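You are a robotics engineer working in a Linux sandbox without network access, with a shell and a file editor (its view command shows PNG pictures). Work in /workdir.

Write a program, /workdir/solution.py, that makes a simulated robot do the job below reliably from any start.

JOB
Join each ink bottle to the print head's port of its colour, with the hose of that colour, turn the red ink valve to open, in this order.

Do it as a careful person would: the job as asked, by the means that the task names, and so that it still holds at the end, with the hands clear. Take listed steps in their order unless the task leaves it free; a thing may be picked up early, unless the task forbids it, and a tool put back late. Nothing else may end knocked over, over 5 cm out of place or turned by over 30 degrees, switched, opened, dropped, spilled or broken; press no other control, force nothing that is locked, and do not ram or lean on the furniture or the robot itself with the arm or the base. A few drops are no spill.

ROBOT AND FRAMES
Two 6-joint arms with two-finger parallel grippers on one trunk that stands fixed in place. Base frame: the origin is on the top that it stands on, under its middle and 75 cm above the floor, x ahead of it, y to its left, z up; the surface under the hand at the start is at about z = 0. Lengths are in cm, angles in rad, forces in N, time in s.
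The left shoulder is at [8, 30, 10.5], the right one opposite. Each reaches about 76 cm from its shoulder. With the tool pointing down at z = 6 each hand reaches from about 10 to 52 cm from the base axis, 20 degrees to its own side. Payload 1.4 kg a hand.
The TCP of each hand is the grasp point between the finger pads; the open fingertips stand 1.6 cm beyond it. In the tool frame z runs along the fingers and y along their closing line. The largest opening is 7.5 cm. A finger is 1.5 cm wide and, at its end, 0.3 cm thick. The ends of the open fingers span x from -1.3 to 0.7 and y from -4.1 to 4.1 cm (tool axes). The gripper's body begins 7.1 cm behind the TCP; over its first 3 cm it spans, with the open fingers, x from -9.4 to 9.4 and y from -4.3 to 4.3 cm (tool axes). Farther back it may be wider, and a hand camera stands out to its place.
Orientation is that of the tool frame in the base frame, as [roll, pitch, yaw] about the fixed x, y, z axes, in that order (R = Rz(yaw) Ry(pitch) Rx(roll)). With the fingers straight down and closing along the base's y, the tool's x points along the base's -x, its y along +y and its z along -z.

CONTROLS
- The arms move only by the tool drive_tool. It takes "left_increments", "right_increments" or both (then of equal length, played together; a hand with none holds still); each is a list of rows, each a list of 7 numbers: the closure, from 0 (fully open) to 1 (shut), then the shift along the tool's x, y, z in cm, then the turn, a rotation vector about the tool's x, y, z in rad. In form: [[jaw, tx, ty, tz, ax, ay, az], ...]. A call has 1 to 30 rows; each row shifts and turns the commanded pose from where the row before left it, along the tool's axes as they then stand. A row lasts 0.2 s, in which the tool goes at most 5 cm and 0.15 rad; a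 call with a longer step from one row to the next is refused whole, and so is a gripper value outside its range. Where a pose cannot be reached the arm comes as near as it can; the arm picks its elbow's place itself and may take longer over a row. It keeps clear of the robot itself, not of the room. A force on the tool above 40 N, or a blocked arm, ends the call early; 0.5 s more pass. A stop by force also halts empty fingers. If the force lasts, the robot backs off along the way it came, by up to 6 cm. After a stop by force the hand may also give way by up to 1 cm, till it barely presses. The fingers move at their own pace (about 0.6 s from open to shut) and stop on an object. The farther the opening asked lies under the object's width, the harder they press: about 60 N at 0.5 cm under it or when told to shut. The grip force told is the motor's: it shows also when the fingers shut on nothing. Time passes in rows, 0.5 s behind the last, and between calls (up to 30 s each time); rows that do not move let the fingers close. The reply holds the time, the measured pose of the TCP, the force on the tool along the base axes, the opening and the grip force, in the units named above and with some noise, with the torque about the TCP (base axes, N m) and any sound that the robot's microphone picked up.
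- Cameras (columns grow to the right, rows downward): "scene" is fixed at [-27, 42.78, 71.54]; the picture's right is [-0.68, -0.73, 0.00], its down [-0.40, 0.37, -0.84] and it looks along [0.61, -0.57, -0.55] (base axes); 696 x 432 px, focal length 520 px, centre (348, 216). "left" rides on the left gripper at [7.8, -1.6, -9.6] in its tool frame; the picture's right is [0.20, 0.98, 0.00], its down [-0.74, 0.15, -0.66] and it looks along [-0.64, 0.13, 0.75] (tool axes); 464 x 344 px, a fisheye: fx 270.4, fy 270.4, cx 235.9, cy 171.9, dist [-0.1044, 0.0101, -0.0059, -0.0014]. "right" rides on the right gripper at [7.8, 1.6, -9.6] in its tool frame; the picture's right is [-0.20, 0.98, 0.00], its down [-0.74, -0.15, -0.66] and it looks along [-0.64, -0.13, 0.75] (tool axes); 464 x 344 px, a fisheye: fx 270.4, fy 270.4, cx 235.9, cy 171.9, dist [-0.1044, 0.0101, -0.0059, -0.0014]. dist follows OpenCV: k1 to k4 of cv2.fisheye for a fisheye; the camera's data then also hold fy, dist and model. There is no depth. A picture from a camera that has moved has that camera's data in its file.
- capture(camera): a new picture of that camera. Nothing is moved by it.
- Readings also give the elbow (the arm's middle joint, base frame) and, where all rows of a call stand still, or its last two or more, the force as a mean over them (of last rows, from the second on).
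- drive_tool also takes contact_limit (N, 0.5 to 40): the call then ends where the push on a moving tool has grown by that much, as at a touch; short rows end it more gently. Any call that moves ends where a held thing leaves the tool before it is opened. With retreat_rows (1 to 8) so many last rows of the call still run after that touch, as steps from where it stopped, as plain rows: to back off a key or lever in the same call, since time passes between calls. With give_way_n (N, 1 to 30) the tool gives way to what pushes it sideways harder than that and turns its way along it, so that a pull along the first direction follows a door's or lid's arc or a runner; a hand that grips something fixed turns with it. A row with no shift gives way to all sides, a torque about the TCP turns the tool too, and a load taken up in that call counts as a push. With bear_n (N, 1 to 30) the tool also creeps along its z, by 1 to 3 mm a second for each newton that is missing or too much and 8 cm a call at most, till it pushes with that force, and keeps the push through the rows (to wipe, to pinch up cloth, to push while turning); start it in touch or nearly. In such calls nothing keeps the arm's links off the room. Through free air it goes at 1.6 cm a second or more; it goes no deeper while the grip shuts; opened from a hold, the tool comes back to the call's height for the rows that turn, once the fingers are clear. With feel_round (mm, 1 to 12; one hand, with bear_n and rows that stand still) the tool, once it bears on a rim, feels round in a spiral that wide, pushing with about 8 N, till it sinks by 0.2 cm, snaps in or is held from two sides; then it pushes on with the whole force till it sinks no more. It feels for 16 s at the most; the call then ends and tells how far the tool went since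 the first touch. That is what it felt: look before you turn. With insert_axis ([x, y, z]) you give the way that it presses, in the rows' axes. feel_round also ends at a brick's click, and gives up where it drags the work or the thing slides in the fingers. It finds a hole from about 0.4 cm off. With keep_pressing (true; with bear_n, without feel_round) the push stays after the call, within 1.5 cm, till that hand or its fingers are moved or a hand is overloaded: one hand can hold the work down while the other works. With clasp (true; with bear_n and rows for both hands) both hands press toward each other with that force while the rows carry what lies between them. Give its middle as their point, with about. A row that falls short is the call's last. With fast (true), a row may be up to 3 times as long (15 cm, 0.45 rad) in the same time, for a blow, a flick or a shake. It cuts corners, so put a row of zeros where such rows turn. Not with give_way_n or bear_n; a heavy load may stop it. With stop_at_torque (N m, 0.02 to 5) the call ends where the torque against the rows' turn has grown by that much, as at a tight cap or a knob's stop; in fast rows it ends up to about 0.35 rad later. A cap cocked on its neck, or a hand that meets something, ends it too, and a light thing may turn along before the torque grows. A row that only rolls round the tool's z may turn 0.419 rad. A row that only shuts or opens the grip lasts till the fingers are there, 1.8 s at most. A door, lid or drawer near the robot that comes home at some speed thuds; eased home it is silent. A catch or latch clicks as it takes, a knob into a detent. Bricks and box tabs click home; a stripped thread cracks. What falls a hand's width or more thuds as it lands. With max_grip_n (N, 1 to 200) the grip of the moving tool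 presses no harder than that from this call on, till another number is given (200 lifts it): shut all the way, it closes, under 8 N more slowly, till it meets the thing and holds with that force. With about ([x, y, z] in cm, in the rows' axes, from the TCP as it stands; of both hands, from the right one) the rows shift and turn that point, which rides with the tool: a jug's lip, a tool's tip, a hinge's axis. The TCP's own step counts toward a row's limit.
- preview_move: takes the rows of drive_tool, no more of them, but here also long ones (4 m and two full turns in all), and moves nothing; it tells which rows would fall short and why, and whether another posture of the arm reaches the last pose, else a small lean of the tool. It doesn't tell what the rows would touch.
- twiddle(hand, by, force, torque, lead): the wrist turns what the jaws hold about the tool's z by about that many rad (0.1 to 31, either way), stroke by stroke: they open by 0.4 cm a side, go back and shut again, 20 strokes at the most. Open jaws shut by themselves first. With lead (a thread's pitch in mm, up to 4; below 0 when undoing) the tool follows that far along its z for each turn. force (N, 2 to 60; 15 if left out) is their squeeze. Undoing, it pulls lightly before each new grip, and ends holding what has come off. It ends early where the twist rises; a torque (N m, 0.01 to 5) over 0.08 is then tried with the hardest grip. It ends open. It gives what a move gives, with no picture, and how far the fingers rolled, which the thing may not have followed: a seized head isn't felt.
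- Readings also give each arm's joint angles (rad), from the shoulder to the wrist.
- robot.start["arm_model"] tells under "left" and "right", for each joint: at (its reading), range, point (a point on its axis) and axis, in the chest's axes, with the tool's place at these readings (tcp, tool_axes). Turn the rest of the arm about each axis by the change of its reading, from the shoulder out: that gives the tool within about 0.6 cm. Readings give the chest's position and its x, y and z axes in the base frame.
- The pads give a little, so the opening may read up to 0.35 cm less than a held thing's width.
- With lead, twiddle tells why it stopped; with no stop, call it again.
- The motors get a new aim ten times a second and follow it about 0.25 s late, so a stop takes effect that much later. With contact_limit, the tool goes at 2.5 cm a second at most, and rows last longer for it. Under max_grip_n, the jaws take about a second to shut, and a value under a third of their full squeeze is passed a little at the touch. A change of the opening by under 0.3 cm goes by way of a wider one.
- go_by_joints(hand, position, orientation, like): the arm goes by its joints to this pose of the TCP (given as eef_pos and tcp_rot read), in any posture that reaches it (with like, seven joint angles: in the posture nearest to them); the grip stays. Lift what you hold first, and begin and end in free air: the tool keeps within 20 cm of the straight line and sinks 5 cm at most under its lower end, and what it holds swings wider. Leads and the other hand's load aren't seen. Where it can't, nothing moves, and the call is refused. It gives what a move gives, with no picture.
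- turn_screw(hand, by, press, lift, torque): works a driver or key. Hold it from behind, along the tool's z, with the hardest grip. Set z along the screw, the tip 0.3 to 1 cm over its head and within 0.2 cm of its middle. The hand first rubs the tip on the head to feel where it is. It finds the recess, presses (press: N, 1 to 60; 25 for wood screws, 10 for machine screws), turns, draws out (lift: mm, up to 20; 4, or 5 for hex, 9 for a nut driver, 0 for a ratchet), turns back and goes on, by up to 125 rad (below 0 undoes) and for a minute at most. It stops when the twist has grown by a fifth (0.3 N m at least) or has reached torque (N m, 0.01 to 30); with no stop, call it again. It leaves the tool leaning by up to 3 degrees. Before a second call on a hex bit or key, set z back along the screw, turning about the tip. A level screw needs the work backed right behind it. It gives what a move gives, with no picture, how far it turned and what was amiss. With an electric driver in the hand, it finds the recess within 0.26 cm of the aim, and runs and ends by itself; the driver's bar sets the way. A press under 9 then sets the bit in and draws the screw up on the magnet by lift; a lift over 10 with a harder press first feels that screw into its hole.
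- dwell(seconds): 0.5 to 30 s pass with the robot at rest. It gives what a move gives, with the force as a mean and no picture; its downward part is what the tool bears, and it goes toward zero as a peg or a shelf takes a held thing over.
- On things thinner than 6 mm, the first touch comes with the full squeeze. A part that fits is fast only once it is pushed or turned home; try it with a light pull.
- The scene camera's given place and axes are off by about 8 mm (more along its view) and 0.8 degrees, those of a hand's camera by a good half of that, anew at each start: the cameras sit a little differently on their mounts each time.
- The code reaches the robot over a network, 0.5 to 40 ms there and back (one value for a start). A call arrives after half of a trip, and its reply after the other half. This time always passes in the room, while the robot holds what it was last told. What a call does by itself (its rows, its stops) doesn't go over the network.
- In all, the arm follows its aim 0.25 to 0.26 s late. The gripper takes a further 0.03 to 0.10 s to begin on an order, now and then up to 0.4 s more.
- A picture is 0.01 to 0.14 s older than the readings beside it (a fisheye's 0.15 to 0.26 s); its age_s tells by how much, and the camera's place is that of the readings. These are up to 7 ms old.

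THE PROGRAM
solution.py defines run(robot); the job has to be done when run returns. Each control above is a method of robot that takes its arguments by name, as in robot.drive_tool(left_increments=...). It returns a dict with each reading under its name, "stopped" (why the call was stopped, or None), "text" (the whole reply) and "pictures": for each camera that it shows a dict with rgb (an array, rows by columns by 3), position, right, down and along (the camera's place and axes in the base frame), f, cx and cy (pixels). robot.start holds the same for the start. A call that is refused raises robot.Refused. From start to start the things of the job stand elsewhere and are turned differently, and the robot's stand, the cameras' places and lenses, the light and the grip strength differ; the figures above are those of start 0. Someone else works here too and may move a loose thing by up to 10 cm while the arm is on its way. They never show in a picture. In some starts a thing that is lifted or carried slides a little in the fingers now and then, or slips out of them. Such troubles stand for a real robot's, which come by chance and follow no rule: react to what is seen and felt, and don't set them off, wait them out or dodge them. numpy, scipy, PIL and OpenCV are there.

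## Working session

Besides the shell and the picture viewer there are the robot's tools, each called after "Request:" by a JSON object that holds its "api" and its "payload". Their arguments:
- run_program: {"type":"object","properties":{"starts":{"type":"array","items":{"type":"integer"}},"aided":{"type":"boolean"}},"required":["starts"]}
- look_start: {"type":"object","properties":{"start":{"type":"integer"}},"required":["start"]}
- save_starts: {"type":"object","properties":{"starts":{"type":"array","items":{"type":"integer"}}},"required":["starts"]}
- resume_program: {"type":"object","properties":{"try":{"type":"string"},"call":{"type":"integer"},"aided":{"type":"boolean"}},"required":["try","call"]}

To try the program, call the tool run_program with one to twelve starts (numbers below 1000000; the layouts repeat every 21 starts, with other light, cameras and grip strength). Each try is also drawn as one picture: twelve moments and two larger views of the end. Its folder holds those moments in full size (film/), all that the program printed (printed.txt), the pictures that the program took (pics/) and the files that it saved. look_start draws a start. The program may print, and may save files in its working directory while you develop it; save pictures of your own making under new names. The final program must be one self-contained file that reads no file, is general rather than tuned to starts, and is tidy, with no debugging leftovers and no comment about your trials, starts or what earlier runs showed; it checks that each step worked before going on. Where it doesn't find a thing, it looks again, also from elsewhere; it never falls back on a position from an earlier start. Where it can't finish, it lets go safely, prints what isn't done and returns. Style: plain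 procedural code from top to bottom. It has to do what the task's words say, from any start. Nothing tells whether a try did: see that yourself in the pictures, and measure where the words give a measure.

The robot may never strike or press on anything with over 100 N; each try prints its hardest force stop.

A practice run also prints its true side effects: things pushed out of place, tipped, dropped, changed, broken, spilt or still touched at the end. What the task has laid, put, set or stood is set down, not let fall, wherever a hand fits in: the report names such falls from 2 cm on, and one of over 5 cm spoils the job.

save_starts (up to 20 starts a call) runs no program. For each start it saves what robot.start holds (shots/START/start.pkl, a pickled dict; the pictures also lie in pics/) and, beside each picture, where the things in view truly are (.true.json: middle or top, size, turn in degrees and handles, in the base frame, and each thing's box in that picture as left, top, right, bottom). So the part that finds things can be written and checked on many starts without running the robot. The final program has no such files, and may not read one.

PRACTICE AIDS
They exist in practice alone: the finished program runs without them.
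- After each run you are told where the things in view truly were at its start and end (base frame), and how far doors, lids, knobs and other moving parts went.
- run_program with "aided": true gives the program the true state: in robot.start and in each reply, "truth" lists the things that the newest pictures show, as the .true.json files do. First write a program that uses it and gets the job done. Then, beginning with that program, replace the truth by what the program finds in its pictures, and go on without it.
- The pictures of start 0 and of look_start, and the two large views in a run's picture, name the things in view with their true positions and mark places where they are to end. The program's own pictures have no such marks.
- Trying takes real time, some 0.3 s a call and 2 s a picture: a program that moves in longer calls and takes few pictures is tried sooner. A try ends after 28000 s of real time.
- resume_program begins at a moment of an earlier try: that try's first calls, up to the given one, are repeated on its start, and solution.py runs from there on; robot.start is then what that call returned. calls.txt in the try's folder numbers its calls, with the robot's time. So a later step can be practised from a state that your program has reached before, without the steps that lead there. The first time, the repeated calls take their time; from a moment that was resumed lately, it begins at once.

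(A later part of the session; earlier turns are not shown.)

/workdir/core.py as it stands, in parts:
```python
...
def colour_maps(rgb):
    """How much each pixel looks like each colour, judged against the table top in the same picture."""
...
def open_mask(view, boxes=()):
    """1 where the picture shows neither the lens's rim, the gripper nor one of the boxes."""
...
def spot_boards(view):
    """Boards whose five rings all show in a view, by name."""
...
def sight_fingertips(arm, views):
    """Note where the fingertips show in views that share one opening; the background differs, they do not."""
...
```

```bash
cd /workdir && cat src/a_base.py
```

```text
"""Plug the five ink hoses into the bottle rack and the print head, then open the valve.

Lengths are in cm. Poses are 4 x 4 matrices. Headings and leans are in degrees.
"""
from itertools import combinations, permutations, product

import cv2
import numpy as np
from scipy.ndimage import map_coordinates
from scipy.optimize import least_squares
from scipy.spatial.transform import Rotation

COLOURS = ("black", "blue", "pink", "yellow", "grey")
UP = np.array([0.0, 0.0, 1.0])

# The parts. A "board" is the rack or the print head: a box with a row of five ports.
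BOARDS = {"rack": dict(pitch=4.8, rim=1.31, top=16.6, setback=1.7),
          "print head": dict(pitch=3.8, rim=1.37, top=10.8, setback=0.9)}
BOARD_HEIGHT = 7.0
BOARD_DEPTH = 7.0
PORT_HEIGHT = 4.0
PLUG_RADIUS = 0.65
PLUG_HALF = 1.3
PIN_LENGTH = 1.0
COLLAR_RADIUS = 0.47
HOSE_RADIUS = 0.25

# The robot.
JOINTS = [0, 1, 3, 4, 5, 6]
STIFFNESS = np.array([80.0, 80.0, 80.0, 10.0, 10.0, 10.0]) * 100   # N cm per rad
FRICTION = np.radians([0.3, 0.75, 0.8, 0.45, 0.4, 0.35])           # how far a joint trails its aim
FINGERTIP = np.array([0.3, 0.0, 1.6])                              # rear corner, tool frame
FULL_OPENING = 7.5
GRASP_OPENING = 2.5
LEAN = 36.0                                                        # keeps the gripper off the bottles


class Trouble(Exception):
    """A step did not work."""


# ---------------------------------------------------------------- geometry

def unit(v):
    return v / np.linalg.norm(v, axis=-1, keepdims=True)


def turn(vector):
    """Rotation matrix of a rotation vector."""
    return cv2.Rodrigues(np.asarray(vector, float))[0]


def turn_vector(matrix):
    return Rotation.from_matrix(matrix).as_rotvec()


def pose(rotation, position):
    result = np.eye(4)
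    result[:3, :3], result[:3, 3] = rotation, position
    return result


def to_world(frame, points):
    return points @ frame[:3, :3].T + frame[:3, 3]


def to_local(frame, points):
    return (points - frame[:3, 3]) @ frame[:3, :3]


def shifted(frame, shift):
    return pose(frame[:3, :3], frame[:3, 3] + shift)


def direction(heading):
    angle = np.radians(heading)
    return np.stack([np.cos(angle), np.sin(angle), 0 * angle], -1)


def heading_of(vector):
    return np.degrees(np.arctan2(vector[1], vector[0]))


def grid(*axes):
    """Every combination of the given values, one to a row."""
    return np.stack(np.meshgrid(*axes, indexing="ij"), -1).reshape(-1, len(axes))


def hand_pose(tip, heading, lean=LEAN, side=0.0):
    """Tool pose with the fingertips at tip. They point forward by lean and to the left by side."""
    rotation = Rotation.from_euler("ZXY", [heading, side, -lean], degrees=True).as_matrix() * [-1, 1, -1]
    return pose(rotation, np.asarray(tip, float) - rotation @ FINGERTIP)


# ---------------------------------------------------------------- arm

def make_arm(robot, hand):
    """An arm's model and state. errors: 6 joint offsets, base play, base height, 6 of the camera mount."""
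    model = robot.start["arm_model"][hand]
    chest = pose(np.array(robot.start["chest axes"]).T, robot.start["chest position"])
    arm = dict(robot=robot, hand=hand, reply=robot.start, opening=FULL_OPENING, aim=None,
               at=np.array(model["at"])[JOINTS], range=np.array(model["range"])[JOINTS],
               points=to_world(chest, np.array(model["point"])[JOINTS]),
               axes=unit(np.array(model["axis"])[JOINTS] @ chest[:3, :3].T),
               home=chest @ pose(turn(turn_vector(np.array(model["tool_axes"]).T)), model["tcp"]),
               errors=np.zeros(14), way=np.ones(6), lead=np.array([-FRICTION, FRICTION]),
               tip_sightings=[], ring_sightings=[], boxes=[])
    arm["foot"] = arm["points"][0] * [1, 1, 0]
    return arm


def forward(arm, joints):
    """Tool pose, joint axes and joint points at these joint angles."""
    frame, axes, points = np.eye(4), [], []
    for axis, point, angle in zip(arm["axes"], arm["points"], joints - arm["at"]):
        axes.append(frame[:3, :3] @ axis)
        points.append(to_world(frame, point))
        rotation = turn(axis * angle)
        frame = frame @ pose(rotation, point - rotation @ point)
    return frame @ arm["home"], np.array(axes), np.array(points)


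def tool_at(arm, joints):
    return shifted(forward(arm, joints)[0], arm["errors"][7] * UP)


def solve(arm, goal, seed=None):
    """True joint angles that put the tool at goal, or None."""
    goal = shifted(goal, -arm["errors"][7] * UP)
    if seed is None:
        bearing = heading_of(to_world(goal, np.array([-4.4, 0, -16.0])) - arm["foot"])
        roll = (heading_of(goal[:3, 1]) - bearing + 90) % 360 - 180
        seed = np.array([np.radians(bearing), 0.3, 1.6, 1.0, 1.57, -np.radians(roll)])
        seed[[0, 5]] *= np.sign(arm["axes"][0, 2])
    joints = seed
    for _ in range(30):
        tool, axes, points = forward(arm, joints)
        miss = np.r_[goal[:3, 3] - tool[:3, 3], 20 * turn_vector(goal[:3, :3] @ tool[:3, :3].T)]
        if np.linalg.norm(miss) < 0.005:
            return joints
        jacobian = np.vstack([np.cross(axes, tool[:3, 3] - points).T, 20 * axes.T])
        step = np.linalg.solve(jacobian.T @ jacobian + 0.5 * np.eye(6), jacobian.T @ miss)
        joints = joints + step * min(1, 0.4 / np.abs(step).max())
        joints = np.clip(joints, *(arm["range"] + [0.05, -0.05] + arm["errors"][:6, None]).T)
    return None


def reading(arm, name):
    return np.array(arm["reply"][arm["hand"] + "_" + name], float)


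def read_pose(arm):
    return pose(Rotation.from_euler("xyz", reading(arm, "tcp_rot")).as_matrix(), reading(arm, "eef_pos"))


def joint_errors(errors, way):
    """True joint angles less the motors' readings."""
    return errors[:6] - np.eye(6)[0] * errors[6] * way[0]


def true_joints(arm):
    return reading(arm, "joint angles")[JOINTS] + joint_errors(arm["errors"], arm["way"])


def tool_now(arm):
    return tool_at(arm, true_joints(arm))


def send(arm, aims):
    """Drive the commanded pose through aims. A stop leaves the commanded pose unknown."""
    rows, last = [], read_pose(arm) if arm["aim"] is None else arm["aim"]
    for aim in aims:
        shift, spin = to_local(last, aim[:3, 3]), turn_vector(last[:3, :3].T @ aim[:3, :3])
        parts = 1 + int(max(np.linalg.norm(shift) / 4.8, np.linalg.norm(spin) / 0.145))
        for part in range(parts):
            step = np.r_[shift @ turn(spin * part / parts), spin] / parts
            rows.append([1 - arm["opening"] / FULL_OPENING] + step.tolist())
        last = aim
    known, arm["aim"] = arm["aim"] is not None, None
    for first in range(0, len(rows), 30):
        arm["reply"] = arm["robot"].drive_tool(**{arm["hand"] + "_increments": rows[first:first + 30]})
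        if arm["reply"]["stopped"] or "out of reach" in arm["reply"]["text"]:
            raise Trouble(arm["reply"]["stopped"] or "a pose was out of reach")
    arm["aim"] = last if known else None


def anchor(arm):
    """In free air, make the commanded pose known by giving it outright."""
    aim = read_pose(arm)
    arm["reply"] = arm["robot"].go_by_joints(hand=arm["hand"], position=reading(arm, "eef_pos").tolist(),
                                             orientation=reading(arm, "tcp_rot").tolist(),
                                             like=reading(arm, "joint angles").tolist())
    arm["aim"] = aim


def follow(arm, path, forces=None, at=FINGERTIP, rest=1):
    """Follow true joint angles, a row each, leading each joint by its friction.

    With forces (N, one for each row) the aims lie so far beyond that the tool point at pushes with them.
    Without, the path is in free air, and where the joints come to rest corrects their leads.
    """
    mark, run, aims = true_joints(arm), np.zeros(6), []
    for row, joints in enumerate(path):
        moving = np.abs(joints - mark) > 0.003
        way = np.where(moving, np.sign(joints - mark), arm["way"])
        run = run * (way == arm["way"]) + moving * np.abs(joints - mark)
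        mark, arm["way"] = np.where(moving, joints, mark), way
        aim = joints - joint_errors(arm["errors"], way) + np.where(way > 0, arm["lead"][1], arm["lead"][0])
        if forces is not None:
            tool, axes, points = forward(arm, joints)
            aim = aim + np.cross(axes, to_world(tool, at) - points) @ forces[row] / STIFFNESS
        aims.append(forward(arm, aim)[0])
    send(arm, aims + aims[-1:] * rest)
    if forces is None:
        short = np.clip(path[-1] - true_joints(arm), -0.008, 0.008) * (run > 0.02)
        arm["lead"][(arm["way"] > 0).astype(int), range(6)] += 0.5 * short
        arm["lead"] = np.clip(arm["lead"], [-2.5 * FRICTION, 0 * FRICTION], [0 * FRICTION, 2.5 * FRICTION])


def set_opening(arm, opening):
    arm["opening"] = opening
    send(arm, [read_pose(arm) if arm["aim"] is None else arm["aim"]] * 2)


def eased(rows):
    return (1 - np.cos(np.pi * np.arange(1, rows + 1) / rows)) / 2


def line(arm, goal, start=None, pace=None):
    """Joint path that takes the tool straight to goal, or None. It is eased unless pace (cm a row) is given."""
    joints = true_joints(arm) if start is None else start
    first = tool_at(arm, joints)
    shift, spin = goal[:3, 3] - first[:3, 3], turn_vector(goal[:3, :3] @ first[:3, :3].T)
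    rows = 1 + int(max(np.linalg.norm(shift) / (pace or 2.0), np.linalg.norm(spin) / 0.085))
    path = []
    for part in np.arange(1, rows + 1) / rows if pace else eased(rows + 2):
        joints = solve(arm, pose(turn(spin * part) @ first[:3, :3], first[:3, 3] + shift * part), joints)
        if joints is None:
            return None
        path.append(joints)
    return path


def swing(arm, start, end):
    """Eased path that is straight in the joint angles."""
    first, last = forward(arm, start)[0], forward(arm, end)[0]
    rows = max(np.linalg.norm(last[:3, 3] - first[:3, 3]) / 2.5, np.abs(end - start).max() / 0.1)
    return [start + (end - start) * part for part in eased(3 + int(rows))]


def move(arm, goal, pace=None, force=None):
    path = line(arm, goal, pace=pace)
    if path is None:
        raise Trouble("a straight move was out of reach")
    follow(arm, path, None if force is None else [force] * len(path))


def finger_points(opening, side):
    """Points on one finger's outline, tool frame."""
    levels = [-6.6, -2.4, 1.6]
    return np.array([[np.interp(z, levels, edge), side * (opening / 2 + np.interp(z, levels, thick)), z]
                     for z in np.linspace(-6.6, 1.6, 7)
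                     for edge in ([-8.5, -4.0, -0.3], [-4.0, -1.5, 0.0], [0.8, 1.2, 0.3])
                     for thick in ([0, 0, 0], [2.5, 0.9, 0.25])])


def hand_points(arm, opening):
    """Points on the fingers, the gripper's body and the camera, tool frame."""
    camera = [7.8, 1.6 if arm["hand"] == "right" else -1.6, -9.6]
    return np.vstack([finger_points(opening, 1), finger_points(opening, -1),
                      grid(np.linspace(-9.4, 0.6, 5), np.linspace(-4.5, 4.5, 5), [-7.1, -8.6]),
                      grid([-7.2, -4.4, -1.6], [-2.8, 0, 2.8], [-11, -14, -17]),
                      grid(*[[-1.5, 1.5]] * 3) + camera])


def clearance(arm, path, opening=GRASP_OPENING):
    """Least distance of the hand and the wrist motor from the known boxes along a joint path."""
    body, points = hand_points(arm, opening), []
    for joints in path:
        tool, axes, pivots = forward(arm, joints)
        points += [to_world(tool, body), pivots[4] + 2.5 * axes[4] + grid(*[[-2.7, 2.7]] * 3)]
    points, least = np.vstack(points) + arm["errors"][7] * UP, np.inf
    for frame, low, high in arm["boxes"]:
        local = to_local(frame, points)
        least = min(least, np.maximum(low - local, local - high).max(1).min())
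    return least


def travel(arm, goal):
    """Take the empty hand to goal, by way of a raised, drawn-in posture where something is in the way."""
    start, end = true_joints(arm), solve(arm, goal)
    if end is None:
        raise Trouble("a place was out of reach")
    raised = [np.r_[joints[0], 0.0, 1.65, 1.2, joints[4:]] for joints in (start, end)]
    floor = min(tool_at(arm, start)[2, 3], goal[2, 3], 8.0) - 0.5
    for stops in ([start, end], [start, raised[1], end], [start, raised[0], end], [start, *raised, end]):
        path = [joints for a, b in zip(stops, stops[1:]) for joints in swing(arm, a, b)]
        room = min(1.5, clearance(arm, [start, end]) - 0.2)
        if clearance(arm, path) >= room and min(tool_at(arm, joints)[2, 3] for joints in path) > floor:
            break
    follow(arm, path, rest=2)


# ---------------------------------------------------------------- pictures

def camera_pose(arm, view, errors):
    """Where the camera truly was for a view, given the arm's errors."""
    tool = shifted(forward(arm, view["joints"] + joint_errors(errors, view["way"]))[0], errors[7] * UP)
    return tool @ view["mount"] @ pose(turn(errors[11:]), errors[8:11])


def ramp(values, low, high):
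    return np.clip((values - low) / (high - low), 0, 1)


def colour_maps(rgb):
    """How much each pixel looks like each colour, judged against the table top in the same picture."""
    logs = np.log(cv2.GaussianBlur(rgb, (0, 0), 0.7) + 6)
    logs -= np.median(logs[:120, 90:-90], axis=(0, 1))
    red, blue, light = logs[..., 0] - logs[..., 1], logs[..., 2] - logs[..., 1], logs[..., 1]
    maps = dict(pink=ramp(red, 0.05, 0.45) * ramp(blue, 0.2, 0.5),
                red=ramp(red, 0.25, 0.6) * ramp(blue, 0.55, 0.4),
                blue=ramp(blue - red, 0.75, 1.1),
                yellow=ramp(blue, -0.15, -0.5))
    maps["plain"] = ramp(blue - red, 0.16, 0.42) * (1 - maps["blue"]) * ramp(red, 0.1, -0.05)
    maps["black"] = maps["plain"] * ramp(light, -0.15, -0.45)
    maps["grey"] = maps["plain"] - maps["black"]
    return maps


def look(arm):
    """A picture from the hand's camera with all that is known about it."""
    picture = arm["robot"].capture(camera=arm["hand"])["pictures"][arm["hand"]]
    axes = np.array([picture["right"], picture["down"], picture["along"]]).T
    joints, rgb = reading(arm, "joint angles")[JOINTS], np.asarray(picture["rgb"], np.float32)
    view = dict(joints=joints, way=arm["way"], opening=float(reading(arm, "grip_width")), rgb=rgb,
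                mount=np.linalg.inv(forward(arm, joints)[0]) @ pose(turn(turn_vector(axes)), picture["position"]),
                focal=np.array([picture["f"], picture["fy"]]), centre=np.array([picture["cx"], picture["cy"]]),
                lens=np.r_[np.array(picture["dist"])[::-1], 1.0], maps=colour_maps(rgb),
                white=np.log(cv2.GaussianBlur(rgb, (0, 0), 0.6).min(2) + 15), tool=tool_now(arm))
    view["camera"] = camera_pose(arm, view, arm["errors"])
    return view


def project(view, points, camera=None):
    local = to_local(view["camera"] if camera is None else camera, points)
    radius = np.hypot(local[..., 0], local[..., 1]) + 1e-9
    angle = np.minimum(np.arctan2(radius, local[..., 2]), 1.3)
    return local[..., :2] * (angle * np.polyval(view["lens"], angle ** 2) / radius)[..., None] * view["focal"] \
        + view["centre"]


def on_level(view, pixels, height):
    """Where the rays through pixels meet a level plane."""
    flat = (np.asarray(pixels, float) - view["centre"]) / view["focal"]
    angle = radius = np.linalg.norm(flat, axis=-1, keepdims=True) + 1e-9
    for _ in range(12):
        angle = radius / np.polyval(view["lens"], np.minimum(angle ** 2, 1.6))
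    rays = np.concatenate([flat * np.sin(angle) / radius, np.cos(angle)], -1) @ view["camera"][:3, :3].T
    eye = view["camera"][:3, 3]
    return eye + rays * (height - eye[2]) / np.minimum(rays[..., 2:], -0.02)


def pixel_values(image, pixels):
    return map_coordinates(image, [pixels[..., 1], pixels[..., 0]], order=1)


def sample(view, image, points):
    return pixel_values(image, project(view, points))


def open_mask(view, boxes=()):
    """1 where the picture shows neither the lens's rim, the gripper nor one of the boxes."""
    mask = np.zeros(view["white"].shape, np.uint8)
    cv2.circle(mask, view["centre"].astype(int).tolist(), 246, 1, -1)
    shapes = [to_world(view["tool"], part) for side in (1, -1)
              for finger in [finger_points(view["opening"], side)] for part in (finger[:24], finger[18:])]
    shapes.append(to_world(view["tool"], grid([-5, 0.7], [-4.8, 0, 4.8], [-6.6, -9])))
    for frame, low, high in boxes:
        cuts = np.linspace(low[1], high[1], 7)
        shapes += [to_world(frame, grid([low[0], high[0]], cut, [low[2], high[2]])) for cut in zip(cuts, cuts[1:])]
    for shape in shapes:
        pixels = project(view, shape)
        if np.linalg.norm(pixels - view["centre"], axis=1).min() < 280:
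            cv2.fillConvexPoly(mask, cv2.convexHull(pixels.round().astype(np.int32)), 0)
    return cv2.erode(mask, np.ones((5, 5), np.uint8), borderValue=0).astype(np.float32)
```

```bash
cd /workdir && cat src/b_calib.py src/z_run.py; cat show.py mont.py ring0.py
```

```text
# ---------------------------------------------------------------- ports and calibration

def board_frame(place):
    """Frame of a board at place (x, y, heading): on the table under its middle port, x into its face."""
    return pose(turn(np.radians(place[2]) * UP), [place[0], place[1], 0])


def port_points(place, pitch):
    return to_world(board_frame(place), grid([0], pitch * np.arange(2, -3, -1), [PORT_HEIGHT]))


def board_boxes(board):
    frame, half = board_frame(board["place"]), 2.5 * board["pitch"] + 0.5
    return [(frame, np.array([0, -half, 0]), np.array([BOARD_DEPTH, half, BOARD_HEIGHT])),
            (frame, np.array([board["setback"], -half, 0]), np.array([BOARD_DEPTH, half, board["top"]])),
            (frame, np.array([2, -half - 2.5, 0]), np.array([5.5, half + 2.5, 0.6]))]


def find_rings(view, board, reach):
    """Pixel of the middle of each port ring that shows within reach of where it should be."""
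    axes = board_frame(board["place"])[:3, 1:3].T
    angles = np.arange(40) * np.pi / 20
    circle = np.c_[np.cos(angles), np.sin(angles)]
    spokes, steps = circle @ axes, np.arange(-reach, reach + 0.01, 0.1)
    radii, shown, found = np.arange(1.08, 1.6, 0.02), open_mask(view), {}
    for index, port in enumerate(port_points(board["place"], board["pitch"])):
        trials = (port + grid(steps, steps) @ axes)[:, None]
        rise = sample(view, view["white"], trials + 1.38 * spokes) - sample(view, view["white"], trials + 1.1 * spokes)
        score = (np.clip(rise, -0.1, 0.25) * sample(view, shown, trials + 1.38 * spokes)).mean(1)
        middle = trials[score.argmax(), 0]
        inner, on, outer = (np.exp(sample(view, view["white"], middle + spokes[:, None] * (radii[:, None] + offset)))
                            for offset in (-0.1, 0, 0.1))
        edge = outer - inner if board["name"] == "rack" else 2 * on - inner - outer
        usable = (edge.max(1) > 0.08 * on.mean(1)) & (rise[score.argmax()] > 0.05) \
            & (sample(view, shown, middle + 1.4 * spokes) > 0.9)
        if usable.sum() < 18:
            continue
        terms, off = np.c_[circle, np.ones(40)][usable], radii[edge.argmax(1)][usable] - board["rim"]
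        fit = least_squares(lambda x: np.r_[terms @ x - off, x[2]], np.zeros(3), loss="cauchy", f_scale=0.04)
        if (np.abs(fit.fun) < 0.05).sum() > max(18, 0.7 * usable.sum()):
            found[index] = project(view, middle + fit.x[:2] @ axes)
    return found


def spot_boards(view):
    """Boards whose five rings all show in a view, by name."""
    discs, boards = [], {}
    for colour in ("pink", "blue", "yellow"):
        _, _, stats, middles = cv2.connectedComponentsWithStats((view["maps"][colour] > 0.5).astype(np.uint8))
        for (_, _, width, height, area), middle in zip(stats[1:], middles[1:]):
            point = on_level(view, middle, PORT_HEIGHT)
            size = 2.6 * view["focal"][0] / np.linalg.norm(point - view["camera"][:3, 3])
            if size > 10 and 0.2 * size ** 2 < area and max(width, height) < 1.3 * size and area > 0.5 * width * height:
                discs.append(point)
    for (a, b), apart in product(combinations(discs, 2), range(1, 5)):
        step = (b - a) / apart
        if not 3.0 < np.linalg.norm(step) < 5.8:
            continue
        inward = np.cross(step, UP) * np.sign(np.cross(step, UP) @ (a - view["camera"][:3, 3]))
        face = np.median(sample(view, view["maps"]["black"], a + grid([-0.5, 0.5], [-1, 0, 1]) @ [step, UP]))
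        name = "print head" if face > 0.4 else "rack"
        for middle in range(apart - 2, 3):
            board = dict(BOARDS[name], name=name, place=np.r_[(a + middle * step)[:2], heading_of(inward)])
            rings = find_rings(view, dict(board, pitch=np.linalg.norm(step)), 0.5)
            if len(rings) == 5:
                spots = on_level(view, list(rings.values()), PORT_HEIGHT)[:, None] \
                    + 0.55 * grid([-1, 1], [-1, 1]) @ [unit(step), UP]
                likeness = {colour: sample(view, view["maps"][colour], spots).mean(1) for colour in COLOURS}
                likeness["grey"] += 0.3 * sample(view, view["white"], spots).mean(1)
                board["colours"] = max(permutations(COLOURS),
                                       key=lambda order: sum(likeness[colour][i] for i, colour in enumerate(order)))
                boards[name] = board, rings
    return boards


def sight_fingertips(arm, views):
    """Note where the fingertips show in views that share one opening; the background differs, they do not."""
    view = views[0]
    images = [other["rgb"][..., 0] / np.median(other["rgb"][:120, 90:-90, 0]) for other in views]
    image = cv2.GaussianBlur(np.minimum(np.percentile(images, 75, axis=0), 1), (0, 0), 0.6)
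    steps = np.arange(-36, 36, 0.25)
    for y in [0.0] if view["opening"] < 1 else [side * (view["opening"] / 2 + 0.14) for side in (1, -1)]:
        point = FINGERTIP + [0, y, 0]
        guess = project(view, point, view["mount"])
        along = unit(guess - project(view, point + [0.2, 0.3 * np.sign(y), -2.6], view["mount"]))
        pixels = guess + steps[:, None, None] * along + steps[:, None] * [-along[1], along[0]]
        patch = pixel_values(image, pixels)
        dark = patch < (np.percentile(patch[:60], 15) + np.median(patch[-100:])) / 2
        labels = cv2.connectedComponents(cv2.morphologyEx(dark.astype(np.uint8), cv2.MORPH_OPEN, np.ones((7, 7))))[1]
        rows, columns = np.nonzero(labels == 1 + np.bincount(labels[0], minlength=2)[1:].argmax())
        if len(rows) and rows.max() < len(steps) - 8 and (rows > rows.max() - 12).sum() < 420:
            across = int(round(columns[rows > rows.max() - 12].mean()))
            arm["tip_sightings"].append((view, point, pixels[rows.max(), across]))


def calibrate(arm, boards):
    """Fit the arm's errors and the boards' places to all sightings of rings and fingertips."""
    spread = np.r_[0.01, 0.012, 0.012, 0.03, 0.03, 0.03, 0.004, 0.8, [0.45] * 3, [0.008] * 3]

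    def misses(values):
        errors, places = values[:14] * spread, dict(zip(boards, values[14:].reshape(-1, 3)))
        result = [0.4 * values[:14]]
        for view, point, pixel in arm["tip_sightings"]:
            result.append(project(view, point, view["mount"] @ pose(turn(errors[11:]), errors[8:11])) - pixel)
        for view, name, rings in arm["ring_sightings"]:
            ports = port_points(places[name], boards[name]["pitch"])[list(rings)]
            miss = (project(view, ports, camera_pose(arm, view, errors)) - list(rings.values())).ravel()
            result.append(0.5 * miss / (1 + miss ** 2) ** 0.25)
        return np.concatenate(result)

    first = np.concatenate([arm["errors"] / spread] + [board["place"] for board in boards.values()])
    values = least_squares(misses, first, max_nfev=20, ftol=1e-4).x
    arm["errors"] = values[:14] * spread
    for board, place in zip(boards.values(), values[14:].reshape(-1, 3)):
        board["place"] = place


def look_around(arm, bearings, names):
    """Look outward from the arm's foot, with the fingers open and shut, till the named boards are seen."""
    boards = {}
    for lean, reach in ((42, 27), (34, 24), (50, 29)):
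        for arm["opening"], order in ((FULL_OPENING, 1), (0.0, -1)):
            views = []
            for bearing in bearings[::order]:
                travel(arm, hand_pose(arm["foot"] + reach * direction(bearing) + 15 * UP, bearing + 8 * order, lean))
                views.append(look(arm))
                for name, (board, rings) in spot_boards(views[-1]).items():
                    if name in names and boards.setdefault(name, board)["colours"] == board["colours"]:
                        arm["ring_sightings"].append((views[-1], name, rings))
            sight_fingertips(arm, views)
        if len(boards) == len(names) and len(arm["tip_sightings"]) >= 3:
            calibrate(arm, boards)
            return boards
    raise Trouble("the ports were not found")


def study_boards(arm, boards, stations):
    """Look at each board from stations (back, left, up, heading, lean, side) and refine the calibration."""
    for board in boards.values():
        arm["boxes"] = [box for other in boards.values() for box in board_boxes(other)]
        for back, left, height, heading, lean, side in stations:
            tip = to_world(board_frame(board["place"]), np.array([-back, left, height]))
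            goal = hand_pose(tip, board["place"][2] + heading, lean, side)
            joints = solve(arm, goal)
            if joints is None or clearance(arm, [joints]) < 2:
                continue
            travel(arm, goal)
            view = look(arm)
            for name, other in boards.items():
                rings = find_rings(view, other, 0.9)
                if len(rings) > 1:
                    arm["ring_sightings"].append((view, name, rings))
        calibrate(arm, boards)
    arm["boxes"] = [box for board in boards.values() for box in board_boxes(board)]


STATIONS = [(11, 0, 10, 0, 40, 0), (11, 5, 7, 55, 30, 0), (9, 0, 7, 0, 36, 22), (5, 0, 4, 0, 36, 0),
            (9, 0, 7, 0, 36, -22), (11, -5, 7, -55, 30, 0), (14, 0, 5, 0, 10, 0)]
def run(robot):
    arm = make_arm(robot, "right")
    anchor(arm)
    print(arm['reply']['text'])
    boards = look_around(arm, [-35, -10, 15, 40], BOARDS)
    print(np.degrees(arm['errors'][:7]), arm['errors'][7:11], [(b['name'], b['place'], b['colours']) for b in boards.values()], len(arm['ring_sightings']))
    study_boards(arm, boards, STATIONS)
    print(np.degrees(arm['errors'][:7]), arm['errors'][7:11], [(b['name'], b['place']) for b in boards.values()], len(arm['ring_sightings']))
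    for bearing in range(100, -81, -30):
        travel(arm, hand_pose(arm['foot'] + 31 * direction(bearing) + 17 * UP, bearing + 90, -32))
        look(arm)
    print(np.degrees(arm['lead']))
    print(robot.preview_move(right_increments=[[1,0,25,5,0,0,0]]))
    print(robot.preview_move(right_increments=[[1,0,1,0,0,0,0]]))
import sys,pickle,cv2,numpy as np
def grid(ims,n,path='v/a.png'):
    ims=list(ims)
    while len(ims)%n: ims.append(ims[0]*0)
    cv2.imwrite(path,np.vstack([np.hstack(ims[i:i+n]) for i in range(0,len(ims),n)])[:,:,::-1])
def caps(run):
    return [e for e in pickle.load(open(f'runs/{run}/log.pkl','rb')) if e['kind']=='cap']
def pic(e): return e['c']['pictures'][e['cam']]
def up(im,f): return cv2.resize(im,None,fx=f,fy=f,interpolation=cv2.INTER_CUBIC)
if __name__=='__main__':
    C=caps(sys.argv[1]); idx=eval(sys.argv[2]) if len(sys.argv)>2 else range(len(C))
    grid([pic(C[i])['rgb'] for i in idx if C[i]['cam']!='scene'],3)
import pickle,cv2,numpy as np,sys
def ld(s): return pickle.load(open(f'shots/{s}/start.pkl','rb'))
if __name__=='__main__':
    im=ld(0)['pictures']['scene']['rgb']
    cv2.imwrite('v/a.png',cv2.resize(im[130:410,190:530,::-1],None,fx=4,fy=4,interpolation=cv2.INTER_CUBIC))
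    for k in range(4):
        ims=[ld(min(s,20))['pictures']['scene']['rgb'][:,:,::-1] for s in range(6*k,6*k+6)]
        cv2.imwrite(f'v/m{k}.png',np.vstack([np.hstack(ims[i:i+2]) for i in (0,2,4)]))
from show import *;from vis0 import *
from scipy.optimize import least_squares
from scipy.ndimage import map_coordinates as mc
RACK=np.array([[45,1.1-4.8*i,4] for i in range(5)]);HEAD=np.array([[45,-30.9-3.8*i,4] for i in range(5)])
PORTS=np.vstack([RACK,HEAD])
ANG=np.arange(32)*np.pi/16
DIR=np.stack([ANG*0,np.cos(ANG),np.sin(ANG)],-1)
def at(im,uv): return mc(im,[uv[...,1],uv[...,0]],order=1,mode='nearest')
def find_rings(p):
    c=cam_of(p);g=np.log(cv2.GaussianBlur(p['rgb'].min(2).astype(np.float32),(0,0),.6)+15)
    out={}
    for b in (0,5):
        sh=np.stack(np.meshgrid(np.arange(-1.8,1.81,.1),np.arange(-1.8,1.81,.1)),-1).reshape(-1,2);sh=np.c_[sh[:,0]*0,sh]
        for i in range(b,b+5):
            P=PORTS[i]+sh[:,None]
            e=at(g,proj(c,P+DIR*1.39))-at(g,proj(c,P+DIR*1.1))
            hole=at(g,proj(c,P+DIR*.6)).mean(1)-at(g,proj(c,P))[:,0]
            sc=np.clip(e,-.1,.25).mean(1)+.2*np.clip(hole,0,.3)
            k=sc.argmax();P0=PORTS[i]+sh[k]
            uv=proj(c,P0+DIR*1.5)
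            if sc[k]<.17 or uv.min()<2 or uv[:,0].max()>461 or uv[:,1].max()>341 or np.linalg.norm(uv-c['c'],axis=1).max()>245: continue
            rs=np.arange(.9,1.65,.01)
            pr=at(g,proj(c,P0+DIR[:,None]*rs[:,None]));pr=np.exp(pr);d=cv2.GaussianBlur(pr[:,10:]-pr[:,:-10],(21,1),4);r=rs[5+d.argmax(1)]
            B=np.c_[ANG*0+1,np.cos(ANG),np.sin(ANG),np.cos(2*ANG),np.sin(2*ANG)]
            s=least_squares(lambda x:B@x-r,[1.3,0,0,0,0],loss='cauchy',f_scale=.03)
            if (np.abs(s.fun)<.06).sum()<27 or np.abs(s.x[3:]).max()>.12: continue
            out[i]=(proj(c,P0+[0,s.x[1],s.x[2]]),proj(c,P0+DIR*r[:,None]),s.x[0],sh[k][1:]+s.x[1:3])
    return out
def find_plugs(p,truth):
    c=cam_of(p);im=cv2.GaussianBlur(p['rgb'].astype(np.float32),(0,0),.5)+8;out=[]
    u=np.log(im[...,0]/im[...,1]);v=np.log(im[...,2]/im[...,1]);u-=np.median(u[:120,100:360]);v-=np.median(v[:120,100:360])
    F=dict(pin=(u+v)/1.3,blu=(v-u)/1.6,yel=-v/.9)
    for t in truth:
        if 'plug' not in t['name'] or t['name'][:3] not in F: continue
        P=np.array(t['centre']);P[2]=.65;a=np.radians(t['yaw']+90);a=np.array([np.cos(a),np.sin(a),0]);a*=np.sign(a[1]*(P[1]+20));pass
        d=P-c['t'];D=np.linalg.norm(d);d/=D;s=np.cross(a,d);s/=np.linalg.norm(s);w=np.cross(d,s)
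        if D>32: continue
        g=np.arange(-4,4,.04);G=P+g[:,None,None]*s+g[None,:,None]*w
        uv=proj(c,G);f=at(F[t['name'][:3]],uv)
        m=cv2.morphologyEx((f>.55).astype(np.uint8),cv2.MORPH_OPEN,np.ones((21,9),np.uint8))
        n,l,st,ce=cv2.connectedComponentsWithStats(m)
        if n!=2: continue
        ca=abs(a@d);area=2.6*1.3*np.sqrt(1-ca*ca)+1.33*ca
        if not .8<st[1,4]*.0016/area<1.25: continue
        q=proj(c,P+(-4+.04*ce[1][1])*s+(-4+.04*ce[1][0])*w)
        if np.linalg.norm(q-c['c'])<225 and 15<q[0]<450 and q[1]>15: out.append((P,q))
    return out
if __name__=='__main__':
    D={}
    for run in sys.argv[1:]:
        C=caps(run);tr={}
        for e in C:
            for t in e['c']['truth']: tr[t['name'],t['centre'][1]>-20]=t
        D[run]=[]
        for n,e in enumerate(C):
            p=pic(e);R=find_rings(p);Pl=find_plugs(p,tr.values())
            D[run].append(dict(r=e['r'],c=cam_of(p),rings=R,plugs=Pl))
            if run==sys.argv[1]: print(n,len(Pl),' '.join('%d:%.2f(%.2f %.2f)'%(i,v[2],*v[3]) for i,v in R.items()))
    pickle.dump(D,open('cal.pkl','wb'))
```

```bash
cd /workdir && cat > off.py <<'EOF'
import pickle,glob,cv2,numpy as np,core
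from core import *
from show import grid as G,up
np.set_printoptions(precision=2,suppress=True,linewidth=200)
def load(run,start=None):
    d=sorted(glob.glob(f'runs/{run:03d}_start{"*" if start is None else start}'))[0]
    P=pickle.load(open(d+'/views.pkl','rb'))
    for i,v in enumerate(P['views']): v['id']=i
    return P['views'],P['arms']
def full(v):
    v=dict(v);v['rgb']=v['rgb'].astype(np.float32);v['maps']=core.colour_maps(v['rgb']);v['white']=np.log(cv2.GaussianBlur(v['rgb'],(0,0),.6).min(2)+15);return v
def cmap(v):
    m=v['maps'];col=dict(pink=(255,0,200),red=(255,0,0),blue=(0,120,255),yellow=(255,255,0),black=(0,150,0),grey=(220,220,220))
    return np.clip(sum(m[k][...,None]*np.array(c) for k,c in col.items()),0,255).astype(np.uint8)
EOF
python3 -c "
from off import *
V,A=load(12)
V=[full(v) for v in V[:8]]
G([x for v in V[:6] for x in (v['rgb'].astype(np.uint8),(cmap(v)*(.4+.6*open_mask(v))[...,None]).astype(np.uint8))],4)
for v in V: print(list(spot_boards(v)))
arm=A['right'];arm['tip_sightings']=[]
sight_fingertips(arm,V[:4]);sight_fingertips(arm,V[4:]);print([x[1:] for x in arm['tip_sightings']])
"
```

```text
[]
[]
['rack']
[]
['rack']
['rack']
[]
[]
[(array([0.3, 3.9, 1.6]), array([315.2 , 118.82])), (array([ 0.3, -3.9,  1.6]), array([159.69, 146.28])), (array([0.3, 0. , 1.6]), array([234.75, 130.03]))]
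```

View /workdir/v/a.png

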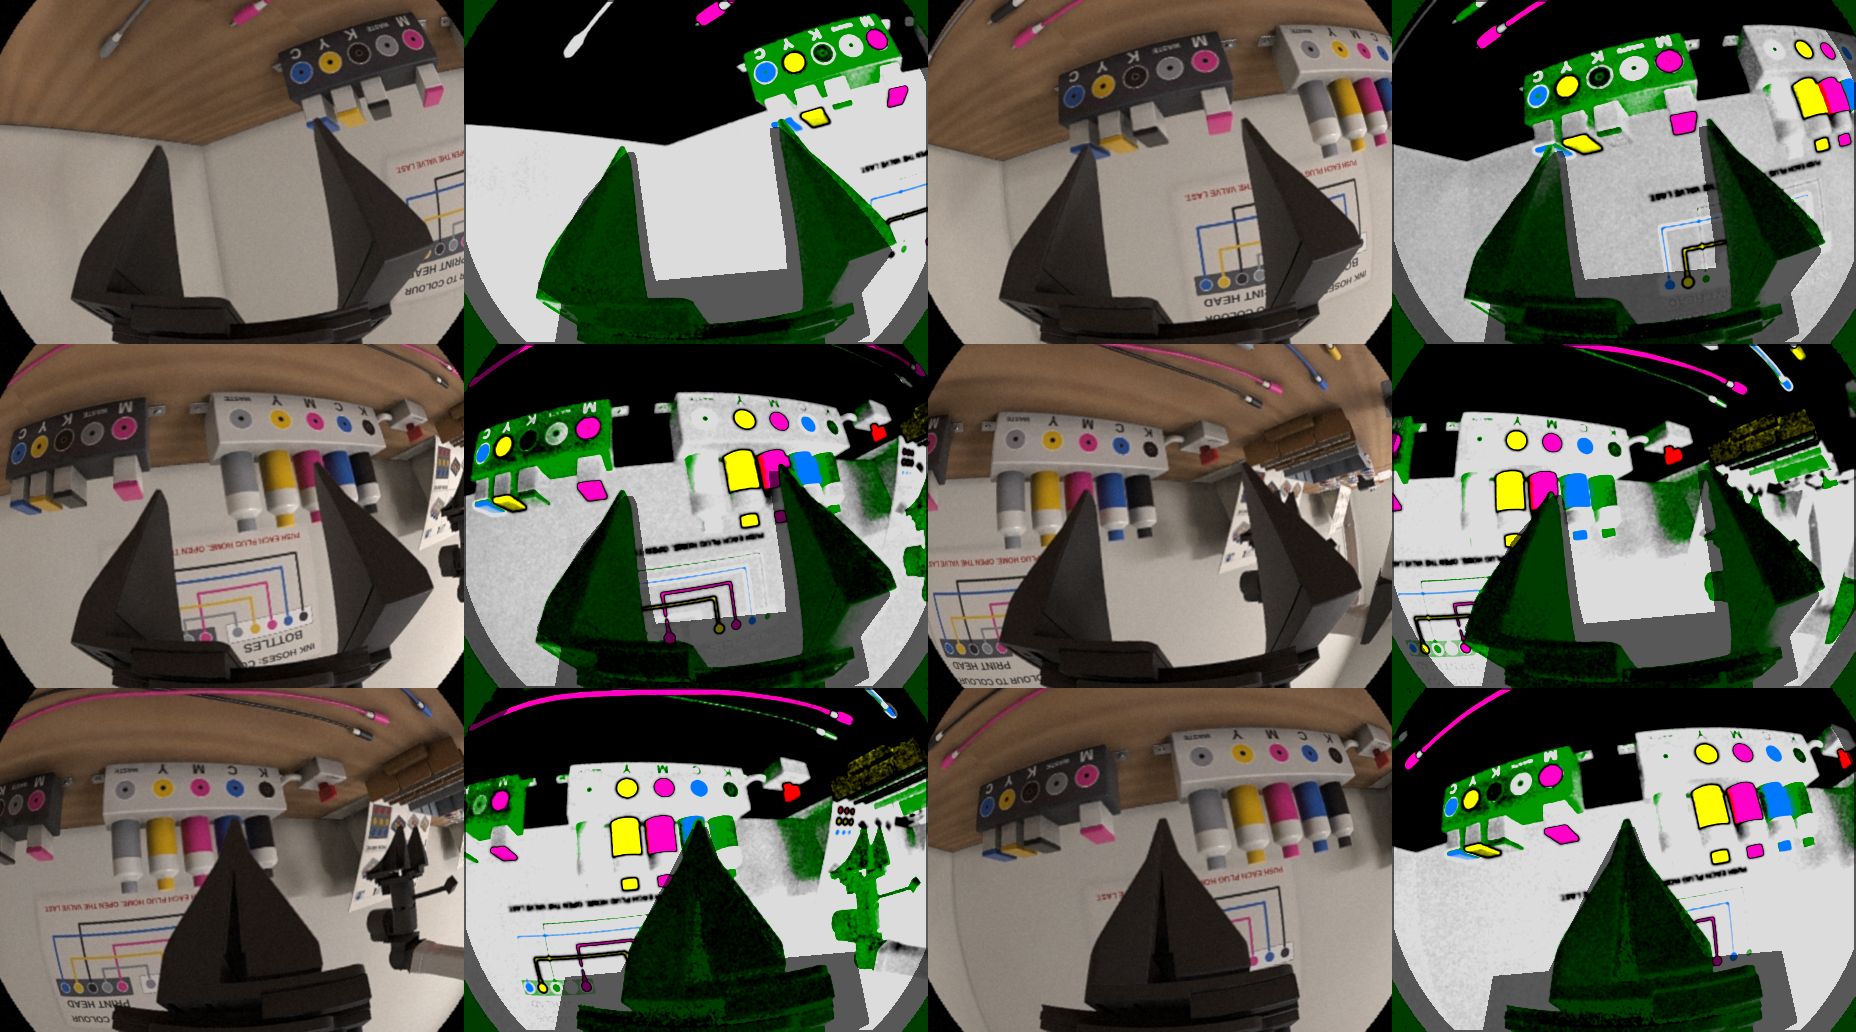

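```bash
cd /workdir && cat > t1.py <<'EOF'
from off import *
V,A=load(12)
V=[full(v) for v in V[:8]]
fr=core.find_rings
def f(view,board,reach):
    r=fr(view,board,reach);print(board['name'],board['place'],round(board['pitch'],2),list(r));return r
core.find_rings=f
for i in (0,1,6,7): print(i);core.spot_boards(V[i])
G([up(V[1]['rgb'][20:130,120:320].astype(np.uint8),6),up(V[6]['rgb'][20:130,120:320].astype(np.uint8),6)],1)
EOF
python3 t1.py
```

```text
0
rack [ 44.   -35.76   3.21] 5.04 [1, 4]
rack [ 44.28 -40.78   3.21] 5.04 [0, 3]
print head [ 44.14 -38.27   3.21] 3.78 [2, 3, 4]
rack [ 43.72 -30.73   3.21] 5.64 [2, 4]
rack [ 44.03 -36.36   3.21] 5.64 [1, 3]
rack [ 44.35 -42.     3.21] 5.64 [0, 2]
print head [ 43.93 -34.49   3.21] 3.76 [3, 4]
print head [ 44.14 -38.24   3.21] 3.76 [2, 3]
print head [ 44.78 -49.63   3.21] 3.82 [0, 1]
print head [ 44.56 -45.81   3.21] 3.82 [0, 1, 2]
print head [ 44.35 -42.     3.21] 3.82 [1, 2, 3]
print head [ 44.14 -38.19   3.21] 3.82 [2, 3, 4]
1
rack [ 44.02 -19.87   2.88] 5.47 [4]
rack [ 43.63 -13.56   1.93] 4.61 [2, 3]
rack [43.47 -8.95  1.93] 4.61 [3, 4]
rack [43.32 -4.34  1.93] 4.61 [4]
rack [43.16  0.27  1.93] 4.61 []
rack [43.23 -4.37  2.98] 4.58 [4]
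rack [43.47 -8.95  2.98] 4.58 [3, 4]
rack [ 43.71 -13.52   2.98] 4.58 [2, 3]
rack [ 43.95 -18.1    2.98] 4.58 [1, 2]
rack [ 44.82 -35.98   2.78] 5.19 [1, 4]
rack [ 45.07 -41.17   2.78] 5.19 [0, 3]
print head [ 44.95 -38.57   2.78] 3.9 [0]
rack [ 44.28 -25.04   2.85] 5.76 [0, 3]
rack [ 44.   -19.28   2.85] 5.76 [1, 4]
print head [ 44.14 -22.16   2.85] 4.32 [0, 4]
print head [ 44.77 -34.66   2.95] 3.88 [1, 3, 4]
print head [ 44.97 -38.53   2.95] 3.88 [0, 2, 3]
rack [43.32 -4.34  2.45] 4.6 [4]
rack [43.51 -8.93  2.45] 4.6 [3, 4]
rack [ 43.71 -13.52   2.45] 4.6 [2, 3]
rack [43.45 -7.4   2.45] 3.06 [4]
rack [ 43.58 -10.46   2.45] 3.06 [3]
print head [ 45.48 -50.31   2.27] 3.96 []
print head [ 45.33 -46.35   2.27] 3.96 [0]
print head [ 45.17 -42.4    2.27] 3.96 [1]
print head [ 45.01 -38.45   2.27] 3.96 [2]
6
rack [ 38.44 -37.23 -43.42] 4.44 []
rack [  36.58  -44.55 -101.61] 4.33 []
rack [  40.82  -45.42 -101.61] 4.33 []
rack [  38.7   -44.98 -101.61] 3.25 []
rack [ 36.54 -43.25 -84.17] 4.22 []
rack [ 40.74 -42.82 -84.17] 4.22 []
rack [ 38.64 -43.03 -84.17] 3.17 []
rack [ 44.71 -35.95   1.9 ] 5.17 [1, 4]
rack [ 44.88 -41.12   1.9 ] 5.17 [0, 3]
print head [ 44.8  -38.54   1.9 ] 3.88 [0, 3]
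rack [ 44.33 -24.99   2.05] 5.8 [3]
rack [ 44.13 -19.19   2.05] 5.8 [4]
print head [ 44.23 -22.09   2.05] 4.35 [4]
print head [ 44.68 -34.65   1.99] 3.87 [1, 4]
print head [ 44.81 -38.52   1.99] 3.87 [0, 3]
print head [ 45.16 -50.19   1.61] 3.9 [0]
print head [ 45.05 -46.29   1.61] 3.9 [0, 1]
print head [ 44.94 -42.39   1.61] 3.9 [1, 2]
print head [ 44.83 -38.49   1.61] 3.9 [0, 2, 3]
7
rack [ 37.98 -37.71 -40.11] 4.6 []
rack [ 36.2  -45.12 -94.98] 4.16 []
rack [ 40.34 -45.48 -94.98] 4.16 []
rack [ 38.27 -45.3  -94.98] 3.12 []
rack [ 36.15 -43.85 -77.52] 4.2 []
rack [ 40.25 -42.94 -77.52] 4.2 []
rack [ 38.2  -43.39 -77.52] 3.15 []
print head [ 44.1  -35.73   2.19] 5.06 [4]
print head [ 44.29 -40.78   2.19] 5.06 [3]
print head [ 44.2  -38.26   2.19] 3.79 [2, 3, 4]
print head [ 43.91 -30.68   2.24] 5.68 [4]
print head [ 44.13 -36.35   2.24] 5.68 [3]
print head [ 44.35 -42.03   2.24] 5.68 [2]
print head [ 44.06 -34.46   2.24] 3.79 [3, 4]
print head [ 44.2  -38.25   2.24] 3.79 [2, 3, 4]
print head [ 44.62 -49.64   2.04] 3.81 [0, 1]
print head [ 44.49 -45.84   2.04] 3.81 [0, 1, 2]
print head [ 44.35 -42.03   2.04] 3.81 [1, 2, 3]
print head [ 44.22 -38.23   2.04] 3.81 [2, 3, 4]
```

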